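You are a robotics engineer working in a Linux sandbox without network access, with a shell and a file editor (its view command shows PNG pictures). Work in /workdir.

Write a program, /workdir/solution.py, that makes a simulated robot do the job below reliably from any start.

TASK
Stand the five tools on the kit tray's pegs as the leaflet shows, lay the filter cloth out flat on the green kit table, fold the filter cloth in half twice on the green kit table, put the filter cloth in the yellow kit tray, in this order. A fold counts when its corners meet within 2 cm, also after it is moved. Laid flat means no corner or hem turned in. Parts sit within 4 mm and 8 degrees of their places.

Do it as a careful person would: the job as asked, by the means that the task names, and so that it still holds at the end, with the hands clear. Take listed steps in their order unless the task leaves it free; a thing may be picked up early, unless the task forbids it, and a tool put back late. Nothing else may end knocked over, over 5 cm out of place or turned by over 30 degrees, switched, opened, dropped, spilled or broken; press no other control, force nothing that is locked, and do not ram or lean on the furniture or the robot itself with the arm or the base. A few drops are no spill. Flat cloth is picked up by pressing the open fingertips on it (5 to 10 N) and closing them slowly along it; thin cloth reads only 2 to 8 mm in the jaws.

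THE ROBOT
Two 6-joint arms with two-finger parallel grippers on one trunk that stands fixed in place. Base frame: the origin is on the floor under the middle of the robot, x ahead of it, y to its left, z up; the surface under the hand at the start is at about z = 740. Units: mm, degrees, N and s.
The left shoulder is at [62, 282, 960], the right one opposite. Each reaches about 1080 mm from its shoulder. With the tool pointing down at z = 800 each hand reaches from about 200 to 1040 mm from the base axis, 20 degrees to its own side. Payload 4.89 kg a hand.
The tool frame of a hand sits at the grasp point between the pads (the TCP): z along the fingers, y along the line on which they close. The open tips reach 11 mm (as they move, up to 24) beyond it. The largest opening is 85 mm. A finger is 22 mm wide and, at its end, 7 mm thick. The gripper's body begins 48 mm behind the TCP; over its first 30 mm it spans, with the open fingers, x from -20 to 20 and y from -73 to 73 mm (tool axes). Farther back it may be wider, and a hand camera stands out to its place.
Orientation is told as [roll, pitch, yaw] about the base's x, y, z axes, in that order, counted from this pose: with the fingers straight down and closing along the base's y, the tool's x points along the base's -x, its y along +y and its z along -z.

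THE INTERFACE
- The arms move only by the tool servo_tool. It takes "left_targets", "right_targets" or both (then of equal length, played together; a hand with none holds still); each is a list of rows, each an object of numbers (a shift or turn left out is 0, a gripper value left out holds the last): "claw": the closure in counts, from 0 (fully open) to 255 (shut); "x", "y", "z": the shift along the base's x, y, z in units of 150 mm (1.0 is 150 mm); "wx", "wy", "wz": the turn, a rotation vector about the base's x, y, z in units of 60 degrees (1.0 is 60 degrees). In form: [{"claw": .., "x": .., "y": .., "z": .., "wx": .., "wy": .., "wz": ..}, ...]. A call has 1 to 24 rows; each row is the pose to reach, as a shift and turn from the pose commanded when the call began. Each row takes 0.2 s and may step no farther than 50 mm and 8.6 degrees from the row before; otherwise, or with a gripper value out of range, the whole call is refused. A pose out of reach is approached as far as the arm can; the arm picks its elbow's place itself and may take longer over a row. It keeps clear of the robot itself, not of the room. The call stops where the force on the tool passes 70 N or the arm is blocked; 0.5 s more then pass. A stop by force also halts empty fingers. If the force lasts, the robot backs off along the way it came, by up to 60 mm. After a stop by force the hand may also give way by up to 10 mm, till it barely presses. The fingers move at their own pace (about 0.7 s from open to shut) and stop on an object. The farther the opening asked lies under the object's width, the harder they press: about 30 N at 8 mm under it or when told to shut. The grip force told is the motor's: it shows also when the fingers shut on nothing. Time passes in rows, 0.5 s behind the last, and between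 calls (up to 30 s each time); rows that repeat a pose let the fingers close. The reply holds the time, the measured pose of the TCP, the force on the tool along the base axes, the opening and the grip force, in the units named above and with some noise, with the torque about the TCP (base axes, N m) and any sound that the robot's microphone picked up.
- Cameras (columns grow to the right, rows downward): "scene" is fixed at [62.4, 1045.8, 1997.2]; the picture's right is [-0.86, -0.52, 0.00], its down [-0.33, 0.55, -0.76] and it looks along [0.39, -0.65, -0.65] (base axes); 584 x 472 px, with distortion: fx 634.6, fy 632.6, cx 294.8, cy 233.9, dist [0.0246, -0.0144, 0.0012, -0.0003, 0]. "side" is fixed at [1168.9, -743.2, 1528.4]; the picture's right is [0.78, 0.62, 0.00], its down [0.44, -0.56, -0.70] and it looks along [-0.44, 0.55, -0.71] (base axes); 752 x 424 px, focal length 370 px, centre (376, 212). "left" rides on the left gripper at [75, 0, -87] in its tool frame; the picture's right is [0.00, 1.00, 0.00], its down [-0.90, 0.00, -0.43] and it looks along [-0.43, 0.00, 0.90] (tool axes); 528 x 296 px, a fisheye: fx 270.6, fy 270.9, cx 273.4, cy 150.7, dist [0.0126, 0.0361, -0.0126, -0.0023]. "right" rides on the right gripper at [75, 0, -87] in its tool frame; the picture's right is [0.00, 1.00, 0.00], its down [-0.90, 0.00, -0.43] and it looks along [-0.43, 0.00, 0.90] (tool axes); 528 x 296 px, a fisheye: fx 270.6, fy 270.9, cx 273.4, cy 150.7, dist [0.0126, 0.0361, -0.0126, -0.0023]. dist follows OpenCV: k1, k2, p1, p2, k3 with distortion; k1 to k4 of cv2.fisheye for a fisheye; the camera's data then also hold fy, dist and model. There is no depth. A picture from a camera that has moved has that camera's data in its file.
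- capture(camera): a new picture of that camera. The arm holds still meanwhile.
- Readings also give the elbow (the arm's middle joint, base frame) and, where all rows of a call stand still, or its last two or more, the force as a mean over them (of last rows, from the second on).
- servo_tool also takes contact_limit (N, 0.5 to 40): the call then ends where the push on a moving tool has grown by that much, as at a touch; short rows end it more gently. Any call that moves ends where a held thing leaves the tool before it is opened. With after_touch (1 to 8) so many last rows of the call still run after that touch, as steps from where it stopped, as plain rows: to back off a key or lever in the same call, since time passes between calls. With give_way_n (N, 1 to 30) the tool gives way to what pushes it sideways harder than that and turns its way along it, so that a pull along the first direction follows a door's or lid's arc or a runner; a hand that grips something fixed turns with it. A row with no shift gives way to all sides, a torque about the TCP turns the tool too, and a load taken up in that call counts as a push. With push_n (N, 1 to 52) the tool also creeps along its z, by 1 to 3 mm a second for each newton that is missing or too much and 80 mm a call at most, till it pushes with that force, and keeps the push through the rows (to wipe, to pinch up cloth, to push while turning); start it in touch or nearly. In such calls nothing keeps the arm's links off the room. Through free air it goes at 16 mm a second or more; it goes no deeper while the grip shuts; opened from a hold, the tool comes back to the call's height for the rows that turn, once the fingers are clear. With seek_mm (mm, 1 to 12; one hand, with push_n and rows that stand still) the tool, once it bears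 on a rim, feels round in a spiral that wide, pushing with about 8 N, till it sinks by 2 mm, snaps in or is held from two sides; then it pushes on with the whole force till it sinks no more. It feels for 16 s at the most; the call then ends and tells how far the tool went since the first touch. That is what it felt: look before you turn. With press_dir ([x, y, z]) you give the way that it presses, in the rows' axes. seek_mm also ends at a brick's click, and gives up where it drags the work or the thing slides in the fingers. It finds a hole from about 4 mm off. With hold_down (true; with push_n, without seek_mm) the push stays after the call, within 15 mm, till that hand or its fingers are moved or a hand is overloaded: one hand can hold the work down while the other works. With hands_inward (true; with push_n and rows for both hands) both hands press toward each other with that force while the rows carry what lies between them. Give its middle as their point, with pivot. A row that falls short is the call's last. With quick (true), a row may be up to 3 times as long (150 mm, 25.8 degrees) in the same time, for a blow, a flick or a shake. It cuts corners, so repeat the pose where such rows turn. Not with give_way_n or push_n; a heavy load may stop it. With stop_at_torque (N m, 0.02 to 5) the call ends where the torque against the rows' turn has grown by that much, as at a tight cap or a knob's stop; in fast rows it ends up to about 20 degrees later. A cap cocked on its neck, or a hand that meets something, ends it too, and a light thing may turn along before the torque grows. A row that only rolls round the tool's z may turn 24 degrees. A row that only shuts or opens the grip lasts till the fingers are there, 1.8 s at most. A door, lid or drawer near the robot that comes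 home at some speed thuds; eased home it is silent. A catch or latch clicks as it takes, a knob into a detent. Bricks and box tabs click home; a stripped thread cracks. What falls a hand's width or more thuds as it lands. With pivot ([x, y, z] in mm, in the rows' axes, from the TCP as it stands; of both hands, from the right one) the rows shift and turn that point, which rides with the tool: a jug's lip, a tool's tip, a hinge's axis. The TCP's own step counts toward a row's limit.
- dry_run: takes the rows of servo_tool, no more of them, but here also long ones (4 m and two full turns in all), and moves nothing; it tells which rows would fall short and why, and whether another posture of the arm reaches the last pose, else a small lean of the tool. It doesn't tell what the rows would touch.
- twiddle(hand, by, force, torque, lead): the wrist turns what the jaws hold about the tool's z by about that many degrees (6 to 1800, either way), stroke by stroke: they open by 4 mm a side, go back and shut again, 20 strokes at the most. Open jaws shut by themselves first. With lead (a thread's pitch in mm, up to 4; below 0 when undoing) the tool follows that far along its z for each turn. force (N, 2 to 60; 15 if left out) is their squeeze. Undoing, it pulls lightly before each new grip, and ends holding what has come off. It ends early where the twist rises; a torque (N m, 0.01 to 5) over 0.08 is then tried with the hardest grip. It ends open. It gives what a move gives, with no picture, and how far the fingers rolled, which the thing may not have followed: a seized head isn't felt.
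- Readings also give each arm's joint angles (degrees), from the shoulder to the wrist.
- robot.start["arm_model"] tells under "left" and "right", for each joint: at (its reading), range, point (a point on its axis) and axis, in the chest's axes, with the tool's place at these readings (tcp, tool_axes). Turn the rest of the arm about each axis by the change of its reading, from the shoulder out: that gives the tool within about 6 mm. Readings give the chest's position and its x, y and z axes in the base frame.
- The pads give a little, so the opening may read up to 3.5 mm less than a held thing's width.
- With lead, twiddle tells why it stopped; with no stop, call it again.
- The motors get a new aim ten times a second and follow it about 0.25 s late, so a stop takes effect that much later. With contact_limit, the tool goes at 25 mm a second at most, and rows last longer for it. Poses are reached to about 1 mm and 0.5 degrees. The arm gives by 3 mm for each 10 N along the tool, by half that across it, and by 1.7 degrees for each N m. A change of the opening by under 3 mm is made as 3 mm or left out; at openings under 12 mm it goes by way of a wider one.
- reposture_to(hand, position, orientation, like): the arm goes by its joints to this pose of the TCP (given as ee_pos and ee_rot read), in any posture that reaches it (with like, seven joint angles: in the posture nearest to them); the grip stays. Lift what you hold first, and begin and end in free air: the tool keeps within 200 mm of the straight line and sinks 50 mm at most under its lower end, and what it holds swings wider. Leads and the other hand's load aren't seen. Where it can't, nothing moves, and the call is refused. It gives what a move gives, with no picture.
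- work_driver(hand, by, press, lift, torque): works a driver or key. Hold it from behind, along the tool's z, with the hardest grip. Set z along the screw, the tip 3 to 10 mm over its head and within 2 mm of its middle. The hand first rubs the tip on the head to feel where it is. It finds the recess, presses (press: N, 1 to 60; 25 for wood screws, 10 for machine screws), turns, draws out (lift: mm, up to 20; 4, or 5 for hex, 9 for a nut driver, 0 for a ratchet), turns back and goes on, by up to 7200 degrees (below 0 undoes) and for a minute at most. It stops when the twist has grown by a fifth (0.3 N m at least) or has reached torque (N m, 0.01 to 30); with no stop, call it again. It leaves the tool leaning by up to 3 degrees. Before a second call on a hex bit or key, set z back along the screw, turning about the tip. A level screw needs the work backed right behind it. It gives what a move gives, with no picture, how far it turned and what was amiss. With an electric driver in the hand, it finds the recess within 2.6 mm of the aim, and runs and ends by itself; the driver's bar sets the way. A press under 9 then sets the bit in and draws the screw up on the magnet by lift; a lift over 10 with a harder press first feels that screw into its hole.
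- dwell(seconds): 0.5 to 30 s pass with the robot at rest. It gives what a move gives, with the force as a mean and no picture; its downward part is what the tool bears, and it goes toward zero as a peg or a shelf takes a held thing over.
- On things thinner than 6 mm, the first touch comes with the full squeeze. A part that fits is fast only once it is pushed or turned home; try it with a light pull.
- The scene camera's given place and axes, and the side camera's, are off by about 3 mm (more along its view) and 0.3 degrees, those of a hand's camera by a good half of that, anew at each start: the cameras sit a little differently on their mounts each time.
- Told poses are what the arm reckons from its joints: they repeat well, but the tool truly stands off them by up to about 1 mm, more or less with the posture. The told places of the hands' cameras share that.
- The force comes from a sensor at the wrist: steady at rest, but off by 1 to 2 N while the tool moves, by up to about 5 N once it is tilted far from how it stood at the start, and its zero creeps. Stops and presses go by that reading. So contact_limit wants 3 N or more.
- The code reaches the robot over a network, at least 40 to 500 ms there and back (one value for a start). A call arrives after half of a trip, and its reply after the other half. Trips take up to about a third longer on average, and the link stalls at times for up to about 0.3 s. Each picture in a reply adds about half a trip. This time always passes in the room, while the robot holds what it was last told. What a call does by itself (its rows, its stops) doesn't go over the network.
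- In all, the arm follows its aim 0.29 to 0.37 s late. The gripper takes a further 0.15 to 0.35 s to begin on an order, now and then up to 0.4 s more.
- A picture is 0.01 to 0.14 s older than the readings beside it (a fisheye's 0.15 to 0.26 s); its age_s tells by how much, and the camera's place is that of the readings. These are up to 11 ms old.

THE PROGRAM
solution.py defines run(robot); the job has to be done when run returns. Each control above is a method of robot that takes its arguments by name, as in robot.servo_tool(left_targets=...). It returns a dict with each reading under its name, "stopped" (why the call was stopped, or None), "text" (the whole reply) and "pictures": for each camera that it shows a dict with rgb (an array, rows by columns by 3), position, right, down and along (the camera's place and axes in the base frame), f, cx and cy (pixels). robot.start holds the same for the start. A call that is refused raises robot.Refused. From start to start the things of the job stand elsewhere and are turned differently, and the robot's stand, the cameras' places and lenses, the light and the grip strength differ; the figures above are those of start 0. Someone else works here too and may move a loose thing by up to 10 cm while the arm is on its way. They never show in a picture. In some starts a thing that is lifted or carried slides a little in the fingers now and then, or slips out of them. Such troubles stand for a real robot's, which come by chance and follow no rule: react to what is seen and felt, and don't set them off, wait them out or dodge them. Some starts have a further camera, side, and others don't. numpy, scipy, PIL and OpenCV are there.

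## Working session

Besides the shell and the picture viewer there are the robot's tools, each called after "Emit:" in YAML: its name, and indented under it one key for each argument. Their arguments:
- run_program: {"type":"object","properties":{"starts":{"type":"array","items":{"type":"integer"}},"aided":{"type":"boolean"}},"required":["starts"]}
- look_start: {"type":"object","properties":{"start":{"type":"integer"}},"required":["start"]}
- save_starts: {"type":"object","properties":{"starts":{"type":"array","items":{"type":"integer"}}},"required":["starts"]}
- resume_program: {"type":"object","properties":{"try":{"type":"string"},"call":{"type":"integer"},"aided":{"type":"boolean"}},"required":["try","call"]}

Start 0 reads:
time_s: 0.0
left_ee_pos: [551.1, 293.3, 1079.3]
left_ee_rot: [0.0, 0.0, 0.0]
left_contact_force: [0.0, 0.0, 0.0]
left_ft_torque: [0.0, 0.0, 0.0]
left_finger_gap: 85.2
left_grasp_force: 0.1
left_joint angles: [-0.9, 0.3, 0.0, 99.0, 99.3, 90.0, -0.9]
left_elbow: [61.8, 413.0, 1384.9]
right_ee_pos: [652.0, -200.3, 1059.5]
right_ee_rot: [0.0, 0.1, -0.1]
right_contact_force: [0.0, 0.0, 0.0]
right_ft_torque: [0.0, 0.0, 0.0]
right_finger_gap: 85.2
right_grasp_force: 0.1
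right_joint angles: [8.1, 17.9, 0.0, 81.3, 99.2, 90.0, 8.2]
right_elbow: [187.9, -394.8, 1363.6]
chest position: [0.1, -0.1, 960.1]
chest axes: [[1.0, -0.0002, 0.0], [0.0002, 1.0, 0.0], [0.0, 0.0, 1.0]]
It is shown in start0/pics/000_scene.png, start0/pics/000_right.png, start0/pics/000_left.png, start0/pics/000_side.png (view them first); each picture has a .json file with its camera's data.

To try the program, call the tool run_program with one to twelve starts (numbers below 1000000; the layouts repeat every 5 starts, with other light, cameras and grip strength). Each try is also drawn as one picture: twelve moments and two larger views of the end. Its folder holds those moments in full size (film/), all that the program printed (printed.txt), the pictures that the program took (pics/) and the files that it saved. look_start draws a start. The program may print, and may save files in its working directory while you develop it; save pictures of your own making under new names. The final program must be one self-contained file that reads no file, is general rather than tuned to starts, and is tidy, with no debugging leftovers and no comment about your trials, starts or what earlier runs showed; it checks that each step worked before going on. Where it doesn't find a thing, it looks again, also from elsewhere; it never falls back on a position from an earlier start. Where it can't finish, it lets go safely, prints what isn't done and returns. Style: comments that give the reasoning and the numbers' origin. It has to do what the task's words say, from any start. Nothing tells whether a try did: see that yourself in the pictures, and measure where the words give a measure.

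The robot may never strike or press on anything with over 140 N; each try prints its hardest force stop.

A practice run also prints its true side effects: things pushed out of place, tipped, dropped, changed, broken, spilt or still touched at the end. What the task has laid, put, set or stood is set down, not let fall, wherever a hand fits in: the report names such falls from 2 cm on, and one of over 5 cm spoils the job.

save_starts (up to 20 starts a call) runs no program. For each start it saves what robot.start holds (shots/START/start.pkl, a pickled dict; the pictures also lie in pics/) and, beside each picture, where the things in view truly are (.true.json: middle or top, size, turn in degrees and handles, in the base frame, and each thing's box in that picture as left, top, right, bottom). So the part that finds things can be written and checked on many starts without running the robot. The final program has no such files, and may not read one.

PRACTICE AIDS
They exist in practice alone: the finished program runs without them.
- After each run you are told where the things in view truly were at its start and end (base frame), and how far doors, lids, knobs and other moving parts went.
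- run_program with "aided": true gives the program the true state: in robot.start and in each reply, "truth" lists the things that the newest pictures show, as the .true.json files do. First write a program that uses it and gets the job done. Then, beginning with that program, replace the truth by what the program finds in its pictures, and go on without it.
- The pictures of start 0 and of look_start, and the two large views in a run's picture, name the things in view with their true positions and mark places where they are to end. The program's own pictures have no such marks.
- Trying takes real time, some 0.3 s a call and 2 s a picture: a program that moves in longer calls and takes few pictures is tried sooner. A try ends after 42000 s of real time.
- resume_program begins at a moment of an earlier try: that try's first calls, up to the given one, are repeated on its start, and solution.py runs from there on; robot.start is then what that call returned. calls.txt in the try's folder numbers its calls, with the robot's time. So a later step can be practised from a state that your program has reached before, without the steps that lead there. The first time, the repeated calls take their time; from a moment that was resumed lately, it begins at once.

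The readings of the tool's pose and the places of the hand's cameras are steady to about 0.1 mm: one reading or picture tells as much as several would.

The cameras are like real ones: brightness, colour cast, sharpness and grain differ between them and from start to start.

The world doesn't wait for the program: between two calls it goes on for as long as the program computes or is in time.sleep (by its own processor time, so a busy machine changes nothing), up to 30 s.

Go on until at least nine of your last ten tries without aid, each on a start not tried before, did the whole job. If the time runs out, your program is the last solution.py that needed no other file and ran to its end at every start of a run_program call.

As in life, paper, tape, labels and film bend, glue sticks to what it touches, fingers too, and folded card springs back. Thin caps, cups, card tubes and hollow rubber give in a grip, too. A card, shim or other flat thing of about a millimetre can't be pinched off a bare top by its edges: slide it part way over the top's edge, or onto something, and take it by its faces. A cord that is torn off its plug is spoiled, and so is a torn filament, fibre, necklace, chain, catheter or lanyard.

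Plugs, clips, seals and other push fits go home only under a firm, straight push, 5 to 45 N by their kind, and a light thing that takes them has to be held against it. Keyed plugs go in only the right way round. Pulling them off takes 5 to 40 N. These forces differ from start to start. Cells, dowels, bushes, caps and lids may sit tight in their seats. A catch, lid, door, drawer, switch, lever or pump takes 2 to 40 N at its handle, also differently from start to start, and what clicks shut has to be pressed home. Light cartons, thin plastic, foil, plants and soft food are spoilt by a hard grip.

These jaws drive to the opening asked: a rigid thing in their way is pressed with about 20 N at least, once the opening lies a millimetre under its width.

```bash
cd /workdir; ls -laR . | head -50; cat start0/pics/*.json; nproc; free -g; python3 -V
```

```text
.:
total 16
drwxr-xr-x  4 agent agent 4096 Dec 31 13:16 .
drwxr-xr-x 22 root  root  4096 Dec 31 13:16 ..
drwxr-xr-x  2 agent agent 4096 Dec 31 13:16 pics
drwxr-xr-x  3 agent agent 4096 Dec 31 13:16 start0

./pics:
total 8
drwxr-xr-x 2 agent agent 4096 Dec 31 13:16 .
drwxr-xr-x 4 agent agent 4096 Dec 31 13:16 ..

./start0:
total 12
drwxr-xr-x 3 agent agent 4096 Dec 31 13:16 .
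drwxr-xr-x 4 agent agent 4096 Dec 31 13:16 ..
drwxr-xr-x 2 agent agent 4096 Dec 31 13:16 pics

./start0/pics:
total 1320
drwxr-xr-x 2 agent agent   4096 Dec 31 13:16 .
drwxr-xr-x 3 agent agent   4096 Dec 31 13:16 ..
-rw-r--r-- 1 agent agent    266 Jan  1  1970 000_left.json
-rw-r--r-- 1 agent agent 247832 Jan  1  1970 000_left.png
-rw-r--r-- 1 agent agent    271 Jan  1  1970 000_right.json
-rw-r--r-- 1 agent agent 228394 Jan  1  1970 000_right.png
-rw-r--r-- 1 agent agent    276 Jan  1  1970 000_scene.json
-rw-r--r-- 1 agent agent 379850 Jan  1  1970 000_scene.png
-rw-r--r-- 1 agent agent    197 Jan  1  1970 000_side.json
-rw-r--r-- 1 agent agent 465949 Jan  1  1970 000_side.png
{"position": [476.2, 293.1, 1166.8], "right": [0.0007, 1.0, 0.001], "down": [0.9028, -0.001, 0.4301], "along": [0.4301, 0.0005, -0.9028], "f": 270.6, "cx": 273.4, "cy": 150.7, "fy": 270.9, "dist": [0.0126, 0.0361, -0.0126, -0.0023], "model": "fisheye", "age_s": 0.2}{"position": [576.7, -200.7, 1147.0], "right": [0.0023, 1.0, 0.001], "down": [0.9033, -0.0025, 0.4291], "along": [0.4291, -0.0001, -0.9033], "f": 270.6, "cx": 273.4, "cy": 150.7, "fy": 270.9, "dist": [0.0126, 0.0361, -0.0126, -0.0023], "model": "fisheye", "age_s": 0.211}{"position": [62.4, 1045.8, 1997.2], "right": [-0.8563, -0.5164, 0.0], "down": [-0.3335, 0.5531, -0.7635], "along": [0.3943, -0.6538, -0.6459], "f": 634.6, "cx": 294.8, "cy": 233.9, "fy": 632.6, "dist": [0.0246, -0.0144, 0.0012, -0.0003, 0], "model": "radial", "age_s": 0.027}{"position": [1168.9, -743.2, 1528.4], "right": [0.7844, 0.6203, 0.0], "down": [0.4401, -0.5565, -0.7048], "along": [-0.4371, 0.5528, -0.7094], "f": 370.2, "cx": 376.0, "cy": 212.0, "age_s": 0.051}2
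               total        used        free      shared  buff/cache   available
Mem:               3           0           3           0           0           3
Swap:              0           0           0
Python 3.13.15
```

View /workdir/start0/pics/000_scene.png

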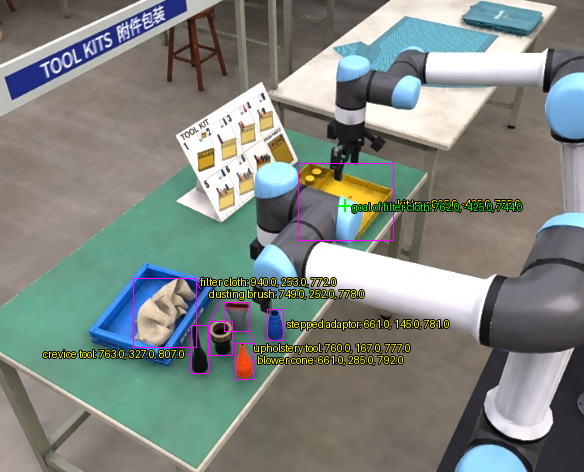

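View /workdir/start0/pics/000_right.png

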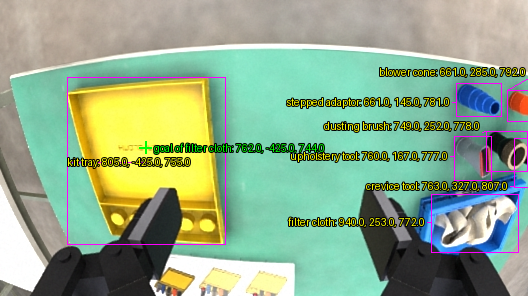

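View /workdir/start0/pics/000_left.png

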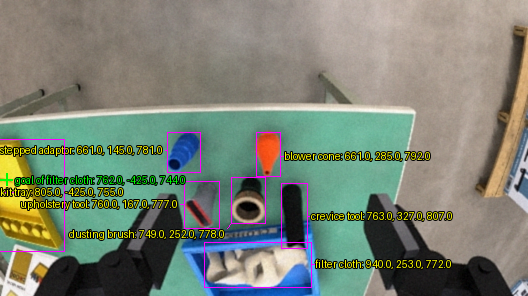

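View /workdir/start0/pics/000_side.png

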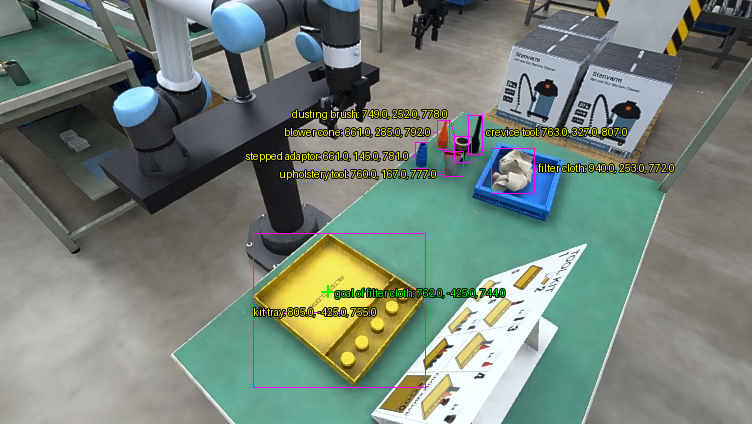

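Emit:
save_starts:
  starts: [0,1,2,3,4,5,6,7,8,9,10,11,12,13,14,15,16,17,18,19]

```text
shots/0: start.pkl, pics/000_scene.true.json, pics/000_right.true.json, pics/000_left.true.json, pics/000_side.true.json
shots/1: start.pkl, pics/000_scene.true.json, pics/000_right.true.json, pics/000_left.true.json, pics/000_side.true.json
shots/2: start.pkl, pics/000_scene.true.json, pics/000_right.true.json, pics/000_left.true.json, pics/000_side.true.json
shots/3: start.pkl, pics/000_scene.true.json, pics/000_right.true.json, pics/000_left.true.json, pics/000_side.true.json
shots/4: start.pkl, pics/000_scene.true.json, pics/000_right.true.json, pics/000_left.true.json, pics/000_side.true.json
shots/5: start.pkl, pics/000_scene.true.json, pics/000_right.true.json, pics/000_left.true.json, pics/000_side.true.json
shots/6: start.pkl, pics/000_scene.true.json, pics/000_right.true.json, pics/000_left.true.json, pics/000_side.true.json
shots/7: start.pkl, pics/000_scene.true.json, pics/000_right.true.json, pics/000_left.true.json, pics/000_side.true.json
shots/8: start.pkl, pics/000_scene.true.json, pics/000_right.true.json, pics/000_left.true.json, pics/000_side.true.json
shots/9: start.pkl, pics/000_scene.true.json, pics/000_right.true.json, pics/000_left.true.json, pics/000_side.true.json
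shots/10: start.pkl, pics/000_scene.true.json, pics/000_right.true.json, pics/000_left.true.json, pics/000_side.true.json
shots/11: start.pkl, pics/000_scene.true.json, pics/000_right.true.json, pics/000_left.true.json, pics/000_side.true.json
shots/12: start.pkl, pics/000_scene.true.json, pics/000_right.true.json, pics/000_left.true.json, pics/000_side.true.json
shots/13: start.pkl, pics/000_scene.true.json, pics/000_right.true.json, pics/000_left.true.json, pics/000_side.true.json
shots/14: start.pkl, pics/000_scene.true.json, pics/000_right.true.json, pics/000_left.true.json, pics/000_side.true.json
shots/15: start.pkl, pics/000_scene.true.json, pics/000_right.true.json, pics/000_left.true.json, pics/000_side.true.json
shots/16: start.pkl, pics/000_scene.true.json, pics/000_right.true.json, pics/000_left.true.json, pics/000_side.true.json
shots/17: start.pkl, pics/000_scene.true.json, pics/000_right.true.json, pics/000_left.true.json, pics/000_side.true.json
shots/18: start.pkl, pics/000_scene.true.json, pics/000_right.true.json, pics/000_left.true.json, pics/000_side.true.json
shots/19: start.pkl, pics/000_scene.true.json, pics/000_right.true.json, pics/000_left.true.json, pics/000_side.true.json
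```

Emit:
look_start:
  start: 1

```text
time_s: 0.0
left_ee_pos: [614.2, 368.4, 1079.4]
left_ee_rot: [0.0, 0.1, 0.1]
left_contact_force: [0.0, 0.0, 0.0]
left_ft_torque: [0.0, 0.0, 0.0]
left_finger_gap: 85.2
left_grasp_force: 0.0
left_joint angles: [-8.6, 7.2, 0.0, 91.6, 98.7, 90.0, -8.6]
left_elbow: [114.0, 420.8, 1382.0]
right_ee_pos: [658.7, -277.3, 1090.5]
right_ee_rot: [0.1, 0.1, -0.1]
right_contact_force: [0.0, 0.0, 0.0]
right_ft_torque: [0.0, 0.0, 0.0]
right_finger_gap: 85.2
right_grasp_force: 0.0
right_joint angles: [0.8, 15.1, 0.0, 80.4, 95.4, 89.9, 0.9]
right_elbow: [170.9, -410.9, 1370.1]
chest position: [-0.1, 0.0, 960.0]
chest axes: [[1.0, -0.0002, 0.0], [0.0002, 1.0, 0.0], [0.0, 0.0, 1.0]]
pictures: runs/002_start1/pics/000_scene.png, runs/002_start1/pics/000_right.png, runs/002_start1/pics/000_left.png, runs/002_start1/pics/000_side.png
```

```bash
cd /workdir; ls shots/0 shots/0/pics; for i in 0 1; do cat shots/$i/pics/000_scene.true.json; echo; done; python3 -c "
import pickle
d=pickle.load(open('shots/0/start.pkl','rb'))
for k,v in d.items():
    if k!='pictures': print(k,v)
for k,v in d['pictures'].items(): print(k,{a:(b if a!='rgb' else b.shape) for a,b in v.items()})
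"; pip list 2>/dev/null
```

```text
shots/0:
pics
start.pkl

shots/0/pics:
000_left.json
000_left.png
000_left.true.json
000_right.json
000_right.png
000_right.true.json
000_scene.json
000_scene.png
000_scene.true.json
000_side.json
000_side.png
000_side.true.json
{"time_s": 0.0, "things": [{"name": "crevice tool", "centre": [763.0, 327.0, 807.0], "size": [38.0, 38.0, 135.0], "yaw": -56.0, "tilt": 0, "foot_top_z": [740.0, 875.0], "box": [191, 325, 208, 373]}, {"name": "blower cone", "centre": [661.0, 285.0, 792.0], "size": [38.0, 38.0, 104.0], "yaw": -100.0, "tilt": 0, "foot_top_z": [740.0, 844.0], "box": [235, 343, 253, 379]}, {"name": "dusting brush", "centre": [749.0, 252.0, 778.0], "size": [55.0, 55.0, 76.0], "yaw": -87.0, "tilt": 0, "foot_top_z": [740.0, 816.0], "box": [209, 321, 232, 355]}, {"name": "stepped adaptor", "centre": [661.0, 145.0, 781.0], "size": [38.0, 38.0, 82.0], "yaw": -68.0, "tilt": 0, "foot_top_z": [740.0, 822.0], "box": [267, 309, 283, 340]}, {"name": "upholstery tool", "centre": [760.0, 167.0, 777.0], "size": [38.0, 64.0, 74.0], "yaw": -64.0, "tilt": 0, "foot_top_z": [740.0, 814.0], "box": [224, 302, 249, 331]}, {"name": "filter cloth", "centre": [940.0, 253.0, 772.0], "corners": [[985.0, 178.0, 784.0], [958.0, 372.0, 774.0], [890.0, 359.0, 779.0], [914.0, 148.0, 754.0]], "top_z": 828.0, "own_corners": [[887.0, 219.0, 749.0], [941.0, 145.0, 749.0], [999.0, 251.0, 765.0], [958.0, 372.0, 774.0]], "lies_open": 0.19, "box": [133, 278, 196, 347]}, {"name": "green kit table", "top": [965.0, -100.0, 740.0], "size": [1280.0, 710.0], "yaw": -90.0}, {"name": "yellow kit tray", "top": [762.0, -425.0, 744.0], "size": [246.0, 220.0], "yaw": -90.0}, {"name": "kit tray", "centre": [805.0, -425.0, 755.0], "size": [254.0, 314.0, 30.0], "yaw": -90.0, "tilt": 0,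 "foot_top_z": [740.0, 770.0], "box": [298, 163, 393, 240]}]}
{"time_s": 0.0, "things": [{"name": "crevice tool", "centre": [787.0, 369.0, 807.0], "size": [38.0, 38.0, 135.0], "yaw": -104.0, "tilt": 0, "foot_top_z": [740.0, 875.0], "box": [204, 115, 218, 155]}, {"name": "blower cone", "centre": [739.0, 152.0, 792.0], "size": [38.0, 38.0, 104.0], "yaw": -63.0, "tilt": 0, "foot_top_z": [740.0, 844.0], "box": [201, 171, 216, 203]}, {"name": "dusting brush", "centre": [762.0, 249.0, 778.0], "size": [55.0, 55.0, 76.0], "yaw": -91.0, "tilt": 0, "foot_top_z": [740.0, 816.0], "box": [199, 152, 218, 182]}, {"name": "stepped adaptor", "centre": [670.0, 136.0, 781.0], "size": [38.0, 38.0, 82.0], "yaw": -77.0, "tilt": 0, "foot_top_z": [740.0, 822.0], "box": [180, 184, 193, 213]}, {"name": "upholstery tool", "centre": [758.0, 64.0, 777.0], "size": [38.0, 64.0, 74.0], "yaw": -94.0, "tilt": 0, "foot_top_z": [740.0, 814.0], "box": [207, 195, 231, 223]}, {"name": "filter cloth", "centre": [931.0, 262.0, 774.0], "corners": [[1003.0, 286.0, 763.0], [890.0, 396.0, 781.0], [843.0, 344.0, 797.0], [950.0, 145.0, 749.0]], "top_z": 829.0, "own_corners": [[874.0, 213.0, 749.0], [950.0, 145.0, 749.0], [971.0, 297.0, 805.0], [887.0, 375.0, 766.0]], "lies_open": 0.22, "box": [228, 129, 283, 183]}, {"name": "green kit table", "top": [965.0, -100.0, 740.0], "size": [1280.0, 710.0], "yaw": -90.0}, {"name": "yellow kit tray", "top": [762.0, -425.0, 744.0], "size": [246.0, 220.0], "yaw": -90.0}, {"name": "kit tray", "centre": [805.0, -425.0, 755.0], "size": [254.0, 314.0, 30.0], "yaw": -90.0, "tilt": 0, "foot_top_z": [740.0, 770.0], "box": [205, 296, 390, 460]}]}
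stopped None
text time_s: 0.0
left_ee_pos: [551.1, 293.3, 1079.3]
left_ee_rot: [0.0, 0.0, 0.0]
left_contact_force: [0.0, 0.0, 0.0]
left_ft_torque: [0.0, 0.0, 0.0]
left_finger_gap: 85.2
left_grasp_force: 0.1
left_joint angles: [-0.9, 0.3, 0.0, 99.0, 99.3, 90.0, -0.9]
left_elbow: [61.8, 413.0, 1384.9]
right_ee_pos: [652.0, -200.3, 1059.5]
right_ee_rot: [0.0, 0.1, -0.1]
right_contact_force: [0.0, 0.0, 0.0]
right_ft_torque: [0.0, 0.0, 0.0]
right_finger_gap: 85.2
right_grasp_force: 0.1
right_joint angles: [8.1, 17.9, 0.0, 81.3, 99.2, 90.0, 8.2]
right_elbow: [187.9, -394.8, 1363.6]
chest position: [0.1, -0.1, 960.1]
chest axes: [[1.0, -0.0002, 0.0], [0.0002, 1.0, 0.0], [0.0, 0.0, 1.0]]
time_s 0.0
left_ee_pos [551.1, 293.3, 1079.3]
left_ee_rot [0.0, 0.0, 0.0]
left_contact_force [0.0, 0.0, 0.0]
left_ft_torque [0.0, 0.0, 0.0]
left_finger_gap 85.2
left_grasp_force 0.1
left_joint angles [-0.9, 0.3, 0.0, 99.0, 99.3, 90.0, -0.9]
left_elbow [61.8, 413.0, 1384.9]
right_ee_pos [652.0, -200.3, 1059.5]
right_ee_rot [0.0, 0.1, -0.1]
right_contact_force [0.0, 0.0, 0.0]
right_ft_torque [0.0, 0.0, 0.0]
right_finger_gap 85.2
right_grasp_force 0.1
right_joint angles [8.1, 17.9, 0.0, 81.3, 99.2, 90.0, 8.2]
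right_elbow [187.9, -394.8, 1363.6]
chest position [0.1, -0.1, 960.1]
chest axes [[1.0, -0.0002, 0.0], [0.0002, 1.0, 0.0], [0.0, 0.0, 1.0]]
arm_model {'left': {'at': [-0.88, 0.29, 0.0, 99.03, 99.31, 89.99, -0.86], 'range': [[-170.0, 170.0], [-95.0, 112.0], [0.0, 0.0], [2.0, 164.0], [-66.0, 273.0], [-170.0, 170.0], [-175.0, 175.0]], 'point': [[60.0, 420.0, 0.0], [62.1, 282.0, 0.0], [62.1, 282.0, 0.0], [62.3, 413.0, 425.0], [449.1, 419.0, 361.4], [451.0, 292.0, 361.4], [551.0, 293.5, 261.4]], 'axis': [[0.0, 0.0, -1.0], [-0.0153, 0.9999, 0.0], [0.0, 0.0, 0.0], [-0.0153, 0.9999, 0.0], [0.0153, -0.9999, 0.0], [0.9999, 0.0153, -0.0003], [0.0003, 0.0001, 1.0]], 'slides': [False, False, False, False, False, False, False], 'tcp': [550.9, 293.5, 119.4], 'tool_axes': [[-1.0, -0.0002, 0.0003], [-0.0002, 1.0, -0.0001], [-0.0003, -0.0001, -1.0]]}, 'right': {'at': [8.11, 17.9, 0.0, 81.33, 99.17, 89.98, 8.18], 'range': [[-170.0, 170.0], [-95.0, 112.0], [0.0, 0.0], [2.0, 164.0], [-66.0, 273.0], [-170.0, 170.0], [-175.0, 175.0]], 'point': [[60.0, -420.0, 0.0], [40.5, -283.4, 0.0], [40.5, -283.4, 0.0], [188.3, -394.6, 404.4], [571.4, -340.1, 341.5], [553.5, -214.3, 341.5], [652.3, -200.2, 241.4]], 'axis': [[0.0, 0.0, 1.0], [-0.1411, 0.99, 0.0], [0.0, 0.0, 0.0], [-0.1411, 0.99, 0.0], [0.1411, -0.99, 0.0], [-0.99, -0.1411, 0.0011], [-0.0012, 0.0001, -1.0]], 'slides': [False, False, False, False, False, False, False], 'tcp': [652.2, -200.2, 99.4], 'tool_axes': [[-1.0, 0.0013, 0.0012], [0.0013, 1.0, 0.0001], [-0.0012, 0.0001, -1.0]]}}
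scene {'position': array([  62.4, 1045.8, 1997.2]), 'right': array([-0.8563, -0.5164,  0.    ]), 'down': array([-0.3335,  0.5531, -0.7635]), 'along': array([ 0.3943, -0.6538, -0.6459]), 'f': 634.6, 'cx': 294.8, 'cy': 233.9, 'fy': 632.6, 'dist': array([ 0.0246, -0.0144,  0.0012, -0.0003,  0.    ]), 'model': 'radial', 'age_s': 0.027, 'rgb': (472, 584, 3)}
right {'position': array([ 576.7, -200.7, 1147. ]), 'right': array([0.0023, 1.    , 0.001 ]), 'down': array([ 0.9033, -0.0025,  0.4291]), 'along': array([ 4.291e-01, -1.000e-04, -9.033e-01]), 'f': 270.6, 'cx': 273.4, 'cy': 150.7, 'fy': 270.9, 'dist': array([ 0.0126,  0.0361, -0.0126, -0.0023]), 'model': 'fisheye', 'age_s': 0.211, 'rgb': (296, 528, 3)}
left {'position': array([ 476.2,  293.1, 1166.8]), 'right': array([7.e-04, 1.e+00, 1.e-03]), 'down': array([ 0.9028, -0.001 ,  0.4301]), 'along': array([ 4.301e-01,  5.000e-04, -9.028e-01]), 'f': 270.6, 'cx': 273.4, 'cy': 150.7, 'fy': 270.9, 'dist': array([ 0.0126,  0.0361, -0.0126, -0.0023]), 'model': 'fisheye', 'age_s': 0.2, 'rgb': (296, 528, 3)}
side {'position': array([1168.9, -743.2, 1528.4]), 'right': array([0.7844, 0.6203, 0.    ]), 'down': array([ 0.4401, -0.5565, -0.7048]), 'along': array([-0.4371,  0.5528, -0.7094]), 'f': 370.2, 'cx': 376.0, 'cy': 212.0, 'age_s': 0.051, 'rgb': (424, 752, 3)}
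```

```bash
cd /workdir; mkdir -p dev tmp; cat > dev/mont.py <<'E'
import sys,cv2,numpy as np
def mont(ims,cols,scale=1.0):
    ims=[cv2.resize(i,None,fx=scale,fy=scale,interpolation=cv2.INTER_CUBIC) for i in ims]
    h=max(i.shape[0] for i in ims);w=max(i.shape[1] for i in ims)
    rows=(len(ims)+cols-1)//cols
    o=np.zeros((rows*h,cols*w,3),np.uint8)
    for k,i in enumerate(ims):
        o[k//cols*h:k//cols*h+i.shape[0],k%cols*w:k%cols*w+i.shape[1]]=i
    return o
if __name__=='__main__':
    out,cols,scale=sys.argv[1],int(sys.argv[2]),float(sys.argv[3])
    ims=[]
    for f in sys.argv[4:]:
        i=cv2.imread(f); cv2.putText(i,f[-24:-4],(2,10),0,0.35,(255,0,255),1); ims.append(i)
    cv2.imwrite(out,mont(ims,cols,scale))
E
python3 dev/mont.py tmp/a.png 3 1 shots/{0,1,2,3,4,5}/pics/000_scene.png; python3 dev/mont.py tmp/b.png 2 1 shots/{0,1,2,3,4,5}/pics/000_side.png
```

```text
(no output)
```

View /workdir/tmp/a.png

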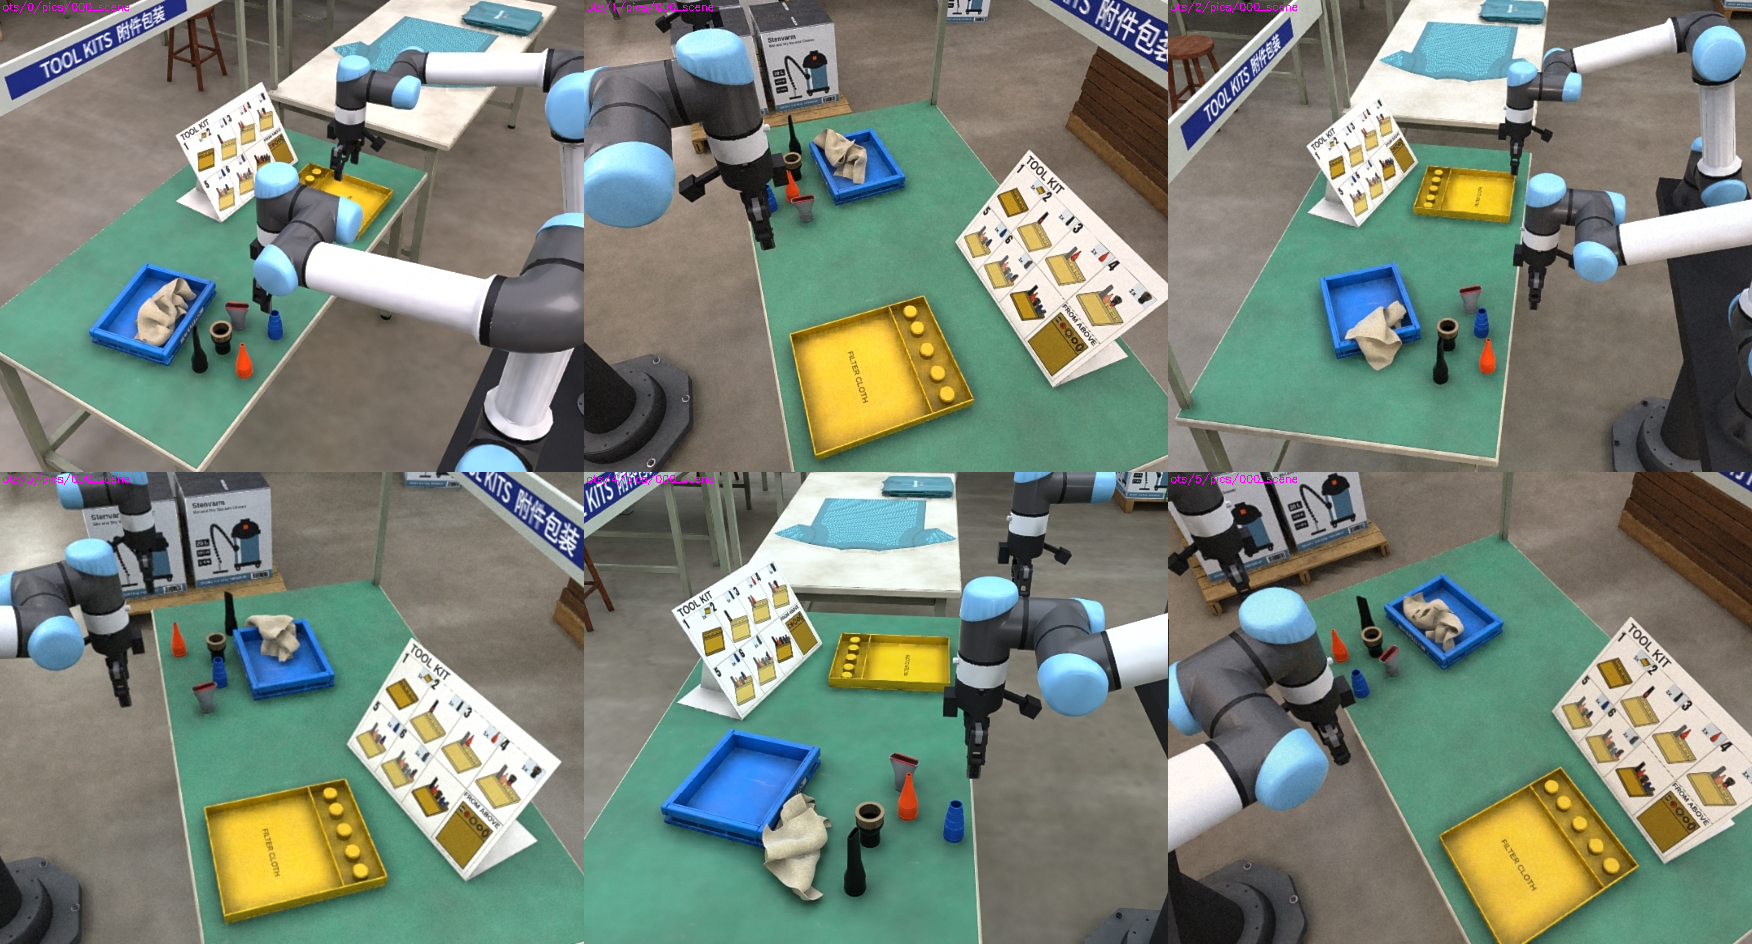

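View /workdir/tmp/b.png

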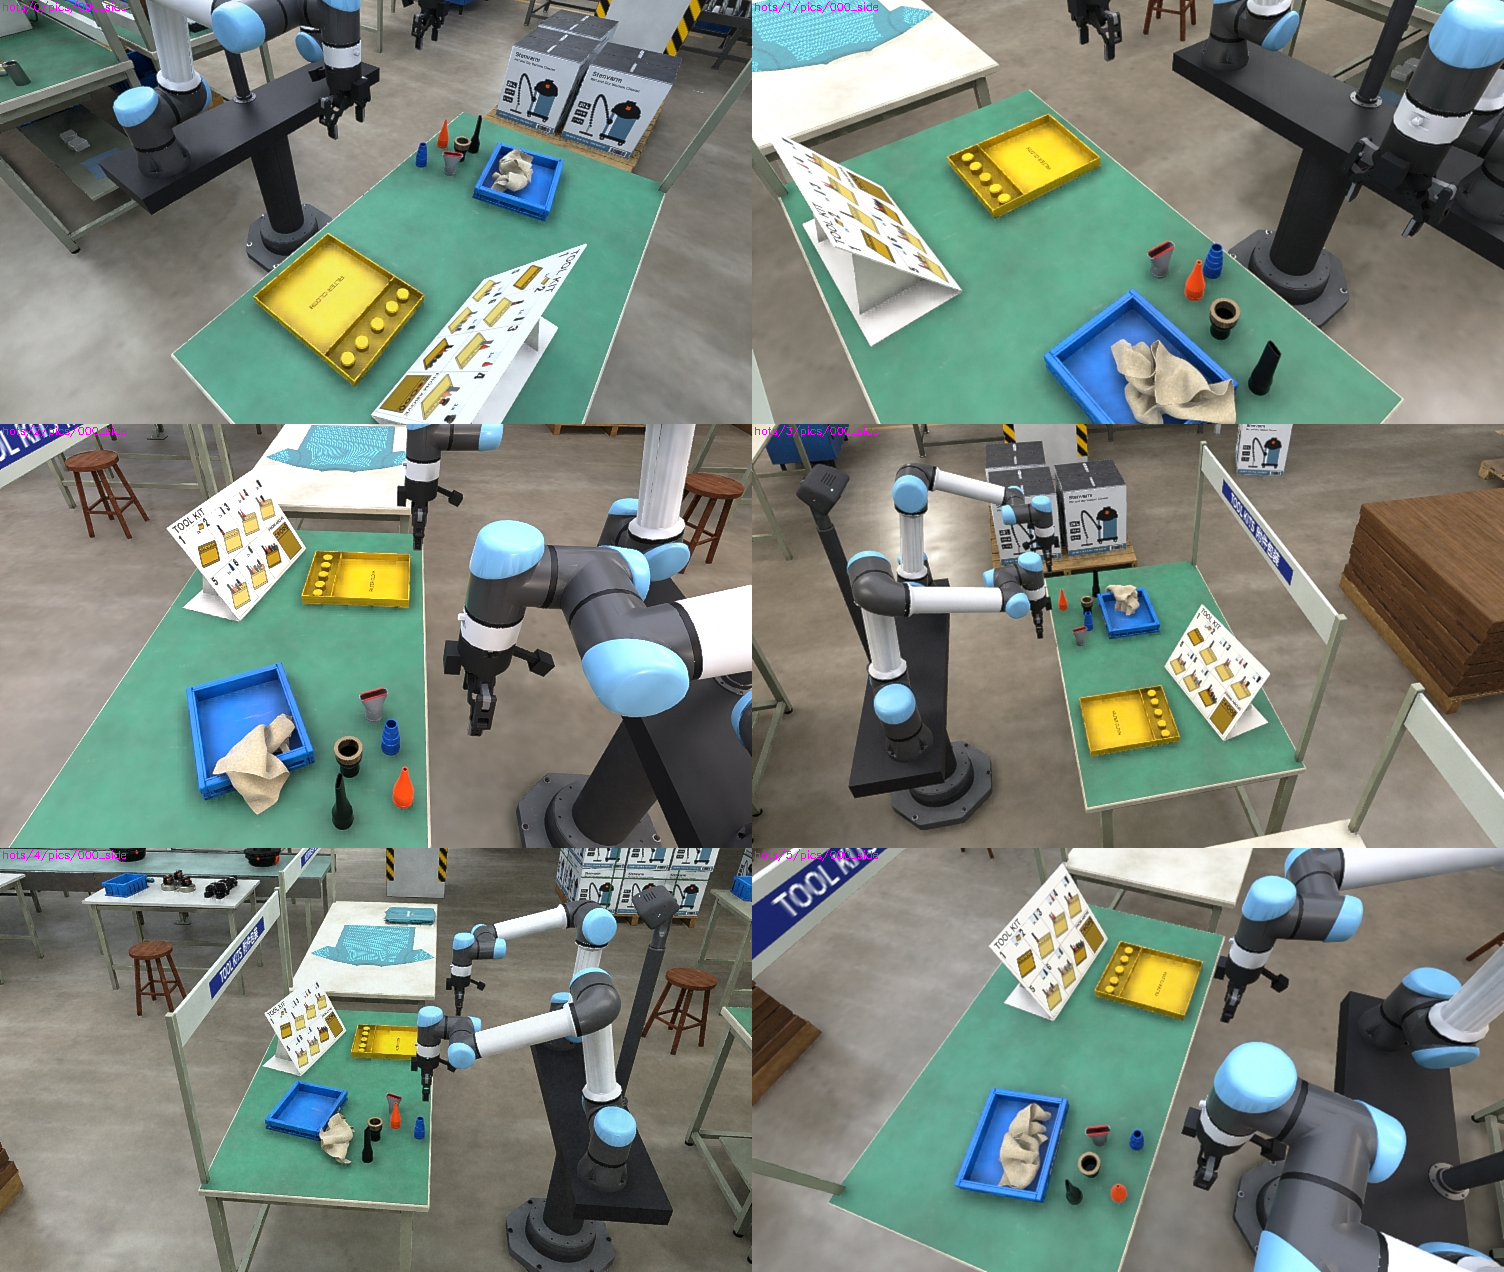

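```bash
cd /workdir; python3 - <<'E'
import json,glob,pickle
for s in range(20):
    T={}
    for f in glob.glob(f'shots/{s}/pics/*.true.json'):
        for t in json.load(open(f))['things']: T[t['name']]=t
    d=pickle.load(open(f'shots/{s}/start.pkl','rb'))
    print(s,d['left_ee_pos'],d['right_ee_pos'],d['chest position'])
    if s<7:
      for n,t in T.items():
        print('   ',n,t.get('centre',t.get('top')),t.get('yaw'),t.get('size'))
    else: print('    ',T['kit tray']['centre'],T['kit tray']['yaw'],T['green kit table']['top'],T['filter cloth']['centre'],T['blower cone']['centre'])
    for k,v in d['pictures'].items():
        if k in('left','scene'): print('      ',k,v['rgb'].shape,v['f'],v.get('model'),v['position'] if k=='scene' else (v['position']-d['left_ee_pos']).round(), v['along'])
E
python3 -c "import cv2,scipy,numpy;print(cv2.__version__,scipy.__version__,numpy.__version__)"; python3 -c "import mujoco"; python3 -c "import matplotlib"; which gcc g++
```

```text
0 [551.1, 293.3, 1079.3] [652.0, -200.3, 1059.5] [0.1, -0.1, 960.1]
    crevice tool [763.0, 327.0, 807.0] -56.0 [38.0, 38.0, 135.0]
    blower cone [661.0, 285.0, 792.0] -100.0 [38.0, 38.0, 104.0]
    dusting brush [749.0, 252.0, 778.0] -87.0 [55.0, 55.0, 76.0]
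    stepped adaptor [661.0, 145.0, 781.0] -68.0 [38.0, 38.0, 82.0]
    upholstery tool [760.0, 167.0, 777.0] -64.0 [38.0, 64.0, 74.0]
    filter cloth [940.0, 253.0, 772.0] None None
    green kit table [965.0, -100.0, 740.0] -90.0 [1280.0, 710.0]
    yellow kit tray [762.0, -425.0, 744.0] -90.0 [246.0, 220.0]
    kit tray [805.0, -425.0, 755.0] -90.0 [254.0, 314.0, 30.0]
       scene (472, 584, 3) 634.6 radial [  62.4 1045.8 1997.2] [ 0.3943 -0.6538 -0.6459]
       left (296, 528, 3) 270.6 fisheye [-75.  -0.  88.] [ 4.301e-01  5.000e-04 -9.028e-01]
1 [614.2, 368.4, 1079.4] [658.7, -277.3, 1090.5] [-0.1, 0.0, 960.0]
    crevice tool [787.0, 369.0, 807.0] -104.0 [38.0, 38.0, 135.0]
    blower cone [739.0, 152.0, 792.0] -63.0 [38.0, 38.0, 104.0]
    dusting brush [762.0, 249.0, 778.0] -91.0 [55.0, 55.0, 76.0]
    stepped adaptor [670.0, 136.0, 781.0] -77.0 [38.0, 38.0, 82.0]
    upholstery tool [758.0, 64.0, 777.0] -94.0 [38.0, 64.0, 74.0]
    filter cloth [931.0, 262.0, 774.0] None None
    green kit table [965.0, -100.0, 740.0] -90.0 [1280.0, 710.0]
    yellow kit tray [762.0, -425.0, 744.0] -90.0 [246.0, 220.0]
    kit tray [805.0, -425.0, 755.0] -90.0 [254.0, 314.0, 30.0]
       scene (472, 584, 3) 423.7 radial [ 682.4 -795.4 1599.9] [ 0.2144  0.6379 -0.7397]
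       left (296, 528, 3) 270.6 fisheye [-75.   0.  88.] [ 4.289e-01  6.000e-04 -9.033e-01]
2 [554.6, 279.1, 999.5] [638.4, -241.8, 1004.3] [0.2, -0.0, 960.1]
    crevice tool [762.0, 348.0, 807.0] -93.0 [38.0, 38.0, 135.0]
    blower cone [653.0, 300.0, 792.0] -72.0 [38.0, 38.0, 104.0]
    dusting brush [761.0, 243.0, 778.0] -100.0 [55.0, 55.0, 76.0]
    stepped adaptor [681.0, 186.0, 781.0] -104.0 [38.0, 38.0, 82.0]
    upholstery tool [722.0, 104.0, 777.0] -66.0 [38.0, 64.0, 74.0]
    filter cloth [941.0, 236.0, 777.0] None None
    green kit table [965.0, -100.0, 740.0] -90.0 [1280.0, 710.0]
    yellow kit tray [762.0, -425.0, 744.0] -90.0 [246.0, 220.0]
    kit tray [805.0, -425.0, 755.0] -90.0 [254.0, 314.0, 30.0]
       scene (472, 584, 3) 634.6 radial [ 577.  1325.3 1994.2] [ 0.1096 -0.7732 -0.6246]
       left (296, 528, 3) 270.6 fisheye [-75.  -1.  87.] [ 0.4297 -0.0016 -0.9029]
3 [614.9, 281.9, 988.2] [536.3, -162.6, 1016.1] [0.1, 0.1, 960.1]
    crevice tool [823.0, 356.0, 807.0] -56.0 [38.0, 38.0, 135.0]
    blower cone [661.0, 290.0, 792.0] -73.0 [38.0, 38.0, 104.0]
    dusting brush [762.0, 231.0, 778.0] -73.0 [55.0, 55.0, 76.0]
    stepped adaptor [751.0, 127.0, 781.0] -116.0 [38.0, 38.0, 82.0]
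    upholstery tool [701.0, 38.0, 777.0] -79.0 [38.0, 64.0, 74.0]
    filter cloth [937.0, 258.0, 779.0] None None
    green kit table [965.0, -100.0, 740.0] -90.0 [1280.0, 710.0]
    yellow kit tray [762.0, -425.0, 744.0] -90.0 [246.0, 220.0]
    cloth bin [932.0, 172.0, 762.0] -89.0 [270.0, 220.0, 45.0]
       scene (472, 584, 3) 595.1 radial [  631.3 -1107.8  1772.7] [ 0.1876  0.7142 -0.6743]
       left (296, 528, 3) 270.6 fisheye [-75.  -0.  87.] [ 4.303e-01 -2.000e-04 -9.027e-01]
4 [629.6, 263.5, 981.7] [518.0, -213.9, 1048.9] [-0.0, -0.2, 960.1]
    crevice tool [817.0, 353.0, 807.0] -112.0 [38.0, 38.0, 135.0]
    blower cone [734.0, 161.0, 792.0] -83.0 [38.0, 38.0, 104.0]
    dusting brush [802.0, 238.0, 778.0] -73.0 [55.0, 55.0, 76.0]
    stepped adaptor [644.0, 212.0, 781.0] -99.0 [38.0, 38.0, 82.0]
    upholstery tool [746.0, 78.0, 777.0] -112.0 [38.0, 64.0, 74.0]
    filter cloth [935.0, 259.0, 762.0] None None
    green kit table [965.0, -100.0, 740.0] -90.0 [1280.0, 710.0]
    yellow kit tray [762.0, -425.0, 744.0] -90.0 [246.0, 220.0]
       scene (472, 584, 3) 634.6 radial [ 710.2 1093.9 1631.8] [ 0.0661 -0.8278 -0.5571]
       left (296, 528, 3) 270.6 fisheye [-76.   0.  87.] [ 4.303e-01 -2.000e-04 -9.027e-01]
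5 [514.8, 221.7, 1084.2] [539.1, -152.2, 1041.9] [-0.1, 0.1, 960.0]
    crevice tool [763.0, 327.0, 807.0] -56.0 [38.0, 38.0, 135.0]
    blower cone [661.0, 285.0, 792.0] -100.0 [38.0, 38.0, 104.0]
    dusting brush [749.0, 252.0, 778.0] -87.0 [55.0, 55.0, 76.0]
    stepped adaptor [661.0, 145.0, 781.0] -68.0 [38.0, 38.0, 82.0]
    upholstery tool [760.0, 167.0, 777.0] -64.0 [38.0, 64.0, 74.0]
    filter cloth [940.0, 253.0, 772.0] None None
    green kit table [965.0, -100.0, 740.0] -90.0 [1280.0, 710.0]
    yellow kit tray [762.0, -425.0, 744.0] -90.0 [246.0, 220.0]
       scene (472, 584, 3) 463.8 radial [ 523.8 -609.1 1710.2] [ 0.2879  0.4896 -0.8231]
       left (296, 528, 3) 270.6 fisheye [-75.   0.  87.] [ 4.294e-01 -6.000e-04 -9.031e-01]
6 [661.3, 303.9, 1055.6] [540.2, -148.4, 988.4] [-0.1, 0.1, 959.9]
    crevice tool [787.0, 369.0, 807.0] -104.0 [38.0, 38.0, 135.0]
    blower cone [739.0, 152.0, 792.0] -63.0 [38.0, 38.0, 104.0]
    dusting brush [762.0, 249.0, 778.0] -91.0 [55.0, 55.0, 76.0]
    stepped adaptor [670.0, 136.0, 781.0] -77.0 [38.0, 38.0, 82.0]
    upholstery tool [758.0, 64.0, 777.0] -94.0 [38.0, 64.0, 74.0]
    filter cloth [931.0, 262.0, 774.0] None None
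    green kit table [965.0, -100.0, 740.0] -90.0 [1280.0, 710.0]
    yellow kit tray [762.0, -425.0, 744.0] -90.0 [246.0, 220.0]
    cloth bin [950.0, 227.0, 762.0] -86.0 [270.0, 220.0, 45.0]
       scene (472, 584, 3) 409.0 radial [ 733.9 -799.4 1604.1] [ 0.1365  0.6511 -0.7466]
       left (296, 528, 3) 270.6 fisheye [-75.  -0.  87.] [ 4.305e-01 -9.000e-04 -9.026e-01]
7 [647.9, 267.1, 983.8] [630.0, -156.3, 1075.6] [-0.2, 0.0, 960.1]
4.12.0 1.16.1 2.3.5Traceback (most recent call last):
  File "<stdin>", line 11, in <module>
KeyError: 'kit tray'
Traceback (most recent call last):
  File "<string>", line 1, in <module>
    import matplotlib
ModuleNotFoundError: No module named 'matplotlib'
which: no gcc in (/usr/local/sbin:/usr/local/bin:/usr/sbin:/usr/bin:/sbin:/bin)
which: no g++ in (/usr/local/sbin:/usr/local/bin:/usr/sbin:/usr/bin:/sbin:/bin)
```

```bash
cd /workdir; python3 - <<'E'
import importlib.metadata as m
print([(d.metadata['Name'],d.version) for d in m.distributions()])
import json,glob,pickle
for s in range(20):
    T={}
    for f in glob.glob(f'shots/{s}/pics/*.true.json'):
        for t in json.load(open(f))['things']: T[t['name']]=t
    d=pickle.load(open(f'shots/{s}/start.pkl','rb'))
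    print(s,d['left_ee_pos'],d['right_ee_pos'],[(n,t.get('centre'),t.get('yaw'),t.get('size')) for n,t in T.items() if n not in('crevice tool','blower cone','dusting brush','stepped adaptor','upholstery tool','green kit table','yellow kit tray')],T['green kit table']['top'],list(d['pictures']))
E
```

```text
[('opencv-python-headless', '4.12.0.88'), ('PyOpenGL', '3.1.10'), ('scipy', '1.16.1'), ('pillow', '12.3.0'), ('fsspec', '2024.12.0'), ('numpy', '2.3.5'), ('absl-py', '2.2.2'), ('glfw', '2.10.0'), ('mujoco', '3.10.0'), ('etils', '1.12.0'), ('typing_extensions', '4.15.0'), ('importlib_resources', '6.4.4'), ('zipp', '3.21.0')]
0 [551.1, 293.3, 1079.3] [652.0, -200.3, 1059.5] [('filter cloth', [940.0, 253.0, 772.0], None, None), ('kit tray', [805.0, -425.0, 755.0], -90.0, [254.0, 314.0, 30.0])] [965.0, -100.0, 740.0] ['scene', 'right', 'left', 'side']
1 [614.2, 368.4, 1079.4] [658.7, -277.3, 1090.5] [('filter cloth', [931.0, 262.0, 774.0], None, None), ('kit tray', [805.0, -425.0, 755.0], -90.0, [254.0, 314.0, 30.0])] [965.0, -100.0, 740.0] ['scene', 'right', 'left', 'side']
2 [554.6, 279.1, 999.5] [638.4, -241.8, 1004.3] [('filter cloth', [941.0, 236.0, 777.0], None, None), ('kit tray', [805.0, -425.0, 755.0], -90.0, [254.0, 314.0, 30.0])] [965.0, -100.0, 740.0] ['scene', 'right', 'left', 'side']
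3 [614.9, 281.9, 988.2] [536.3, -162.6, 1016.1] [('filter cloth', [937.0, 258.0, 779.0], None, None), ('cloth bin', [932.0, 172.0, 762.0], -89.0, [270.0, 220.0, 45.0])] [965.0, -100.0, 740.0] ['scene', 'right', 'left', 'side']
4 [629.6, 263.5, 981.7] [518.0, -213.9, 1048.9] [('filter cloth', [935.0, 259.0, 762.0], None, None)] [965.0, -100.0, 740.0] ['scene', 'right', 'left', 'side']
5 [514.8, 221.7, 1084.2] [539.1, -152.2, 1041.9] [('filter cloth', [940.0, 253.0, 772.0], None, None)] [965.0, -100.0, 740.0] ['scene', 'right', 'left', 'side']
6 [661.3, 303.9, 1055.6] [540.2, -148.4, 988.4] [('filter cloth', [931.0, 262.0, 774.0], None, None), ('cloth bin', [950.0, 227.0, 762.0], -86.0, [270.0, 220.0, 45.0])] [965.0, -100.0, 740.0] ['scene', 'right', 'left', 'side']
7 [647.9, 267.1, 983.8] [630.0, -156.3, 1075.6] [('filter cloth', [941.0, 236.0, 777.0], None, None), ('cloth bin', [991.0, 160.0, 762.0], -64.0, [270.0, 220.0, 45.0])] [965.0, -100.0, 740.0] ['scene', 'right', 'left', 'side']
8 [530.8, 285.8, 1023.5] [575.3, -218.0, 990.7] [('filter cloth', [937.0, 258.0, 779.0], None, None), ('kit tray', [805.0, -425.0, 755.0], -90.0, [254.0, 314.0, 30.0])] [965.0, -100.0, 740.0] ['scene', 'right', 'left', 'side']
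9 [681.7, 281.8, 1012.4] [645.4, -249.8, 1088.7] [('filter cloth', [935.0, 259.0, 762.0], None, None), ('kit tray', [805.0, -425.0, 755.0], -90.0, [254.0, 314.0, 30.0])] [965.0, -100.0, 740.0] ['scene', 'right', 'left', 'side']
10 [663.2, 281.3, 1003.1] [653.8, -230.9, 983.9] [('filter cloth', [940.0, 253.0, 772.0], None, None), ('kit tray', [805.0, -425.0, 755.0], -90.0, [254.0, 314.0, 30.0]), ('cloth bin', [963.0, 254.0, 762.0], -80.0, [270.0, 220.0, 45.0])] [965.0, -100.0, 740.0] ['scene', 'right', 'left', 'side']
11 [678.2, 326.8, 1053.5] [528.6, -186.6, 1071.5] [('filter cloth', [931.0, 262.0, 774.0], None, None), ('cloth bin', [950.0, 227.0, 762.0], -86.0, [270.0, 220.0, 45.0])] [965.0, -100.0, 740.0] ['scene', 'right', 'left', 'side']
12 [667.6, 420.3, 1006.3] [538.4, -156.1, 1071.5] [('filter cloth', [941.0, 236.0, 777.0], None, None)] [965.0, -100.0, 740.0] ['scene', 'right', 'left', 'side']
13 [603.9, 343.7, 1001.6] [599.8, -173.8, 1068.4] [('filter cloth', [937.0, 258.0, 779.0], None, None), ('cloth bin', [932.0, 172.0, 762.0], -89.0, [270.0, 220.0, 45.0])] [965.0, -100.0, 740.0] ['scene', 'right', 'left', 'side']
14 [699.6, 369.7, 1021.2] [524.2, -197.5, 1084.0] [('filter cloth', [935.0, 259.0, 762.0], None, None)] [965.0, -100.0, 740.0] ['scene', 'right', 'left', 'side']
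15 [617.0, 297.0, 1088.2] [646.3, -197.4, 1008.8] [('filter cloth', [940.0, 253.0, 772.0], None, None), ('kit tray', [805.0, -425.0, 755.0], -90.0, [254.0, 314.0, 30.0])] [965.0, -100.0, 740.0] ['scene', 'right', 'left', 'side']
16 [600.2, 259.6, 986.4] [543.4, -134.3, 1012.4] [('filter cloth', [931.0, 262.0, 774.0], None, None), ('cloth bin', [950.0, 227.0, 762.0], -86.0, [270.0, 220.0, 45.0])] [965.0, -100.0, 740.0] ['scene', 'right', 'left', 'side']
17 [704.0, 296.7, 1011.6] [539.0, -151.8, 1024.1] [('filter cloth', [941.0, 236.0, 777.0], None, None), ('cloth bin', [991.0, 160.0, 762.0], -64.0, [270.0, 220.0, 45.0])] [965.0, -100.0, 740.0] ['scene', 'right', 'left', 'side']
18 [609.7, 358.1, 1020.8] [523.3, -200.9, 1052.4] [('filter cloth', [937.0, 258.0, 779.0], None, None)] [965.0, -100.0, 740.0] ['scene', 'right', 'left', 'side']
19 [648.6, 330.6, 983.4] [717.7, -247.7, 984.8] [('filter cloth', [935.0, 259.0, 762.0], None, None), ('kit tray', [805.0, -425.0, 755.0], -90.0, [254.0, 314.0, 30.0])] [965.0, -100.0, 740.0] ['scene', 'right', 'left', 'side']
```

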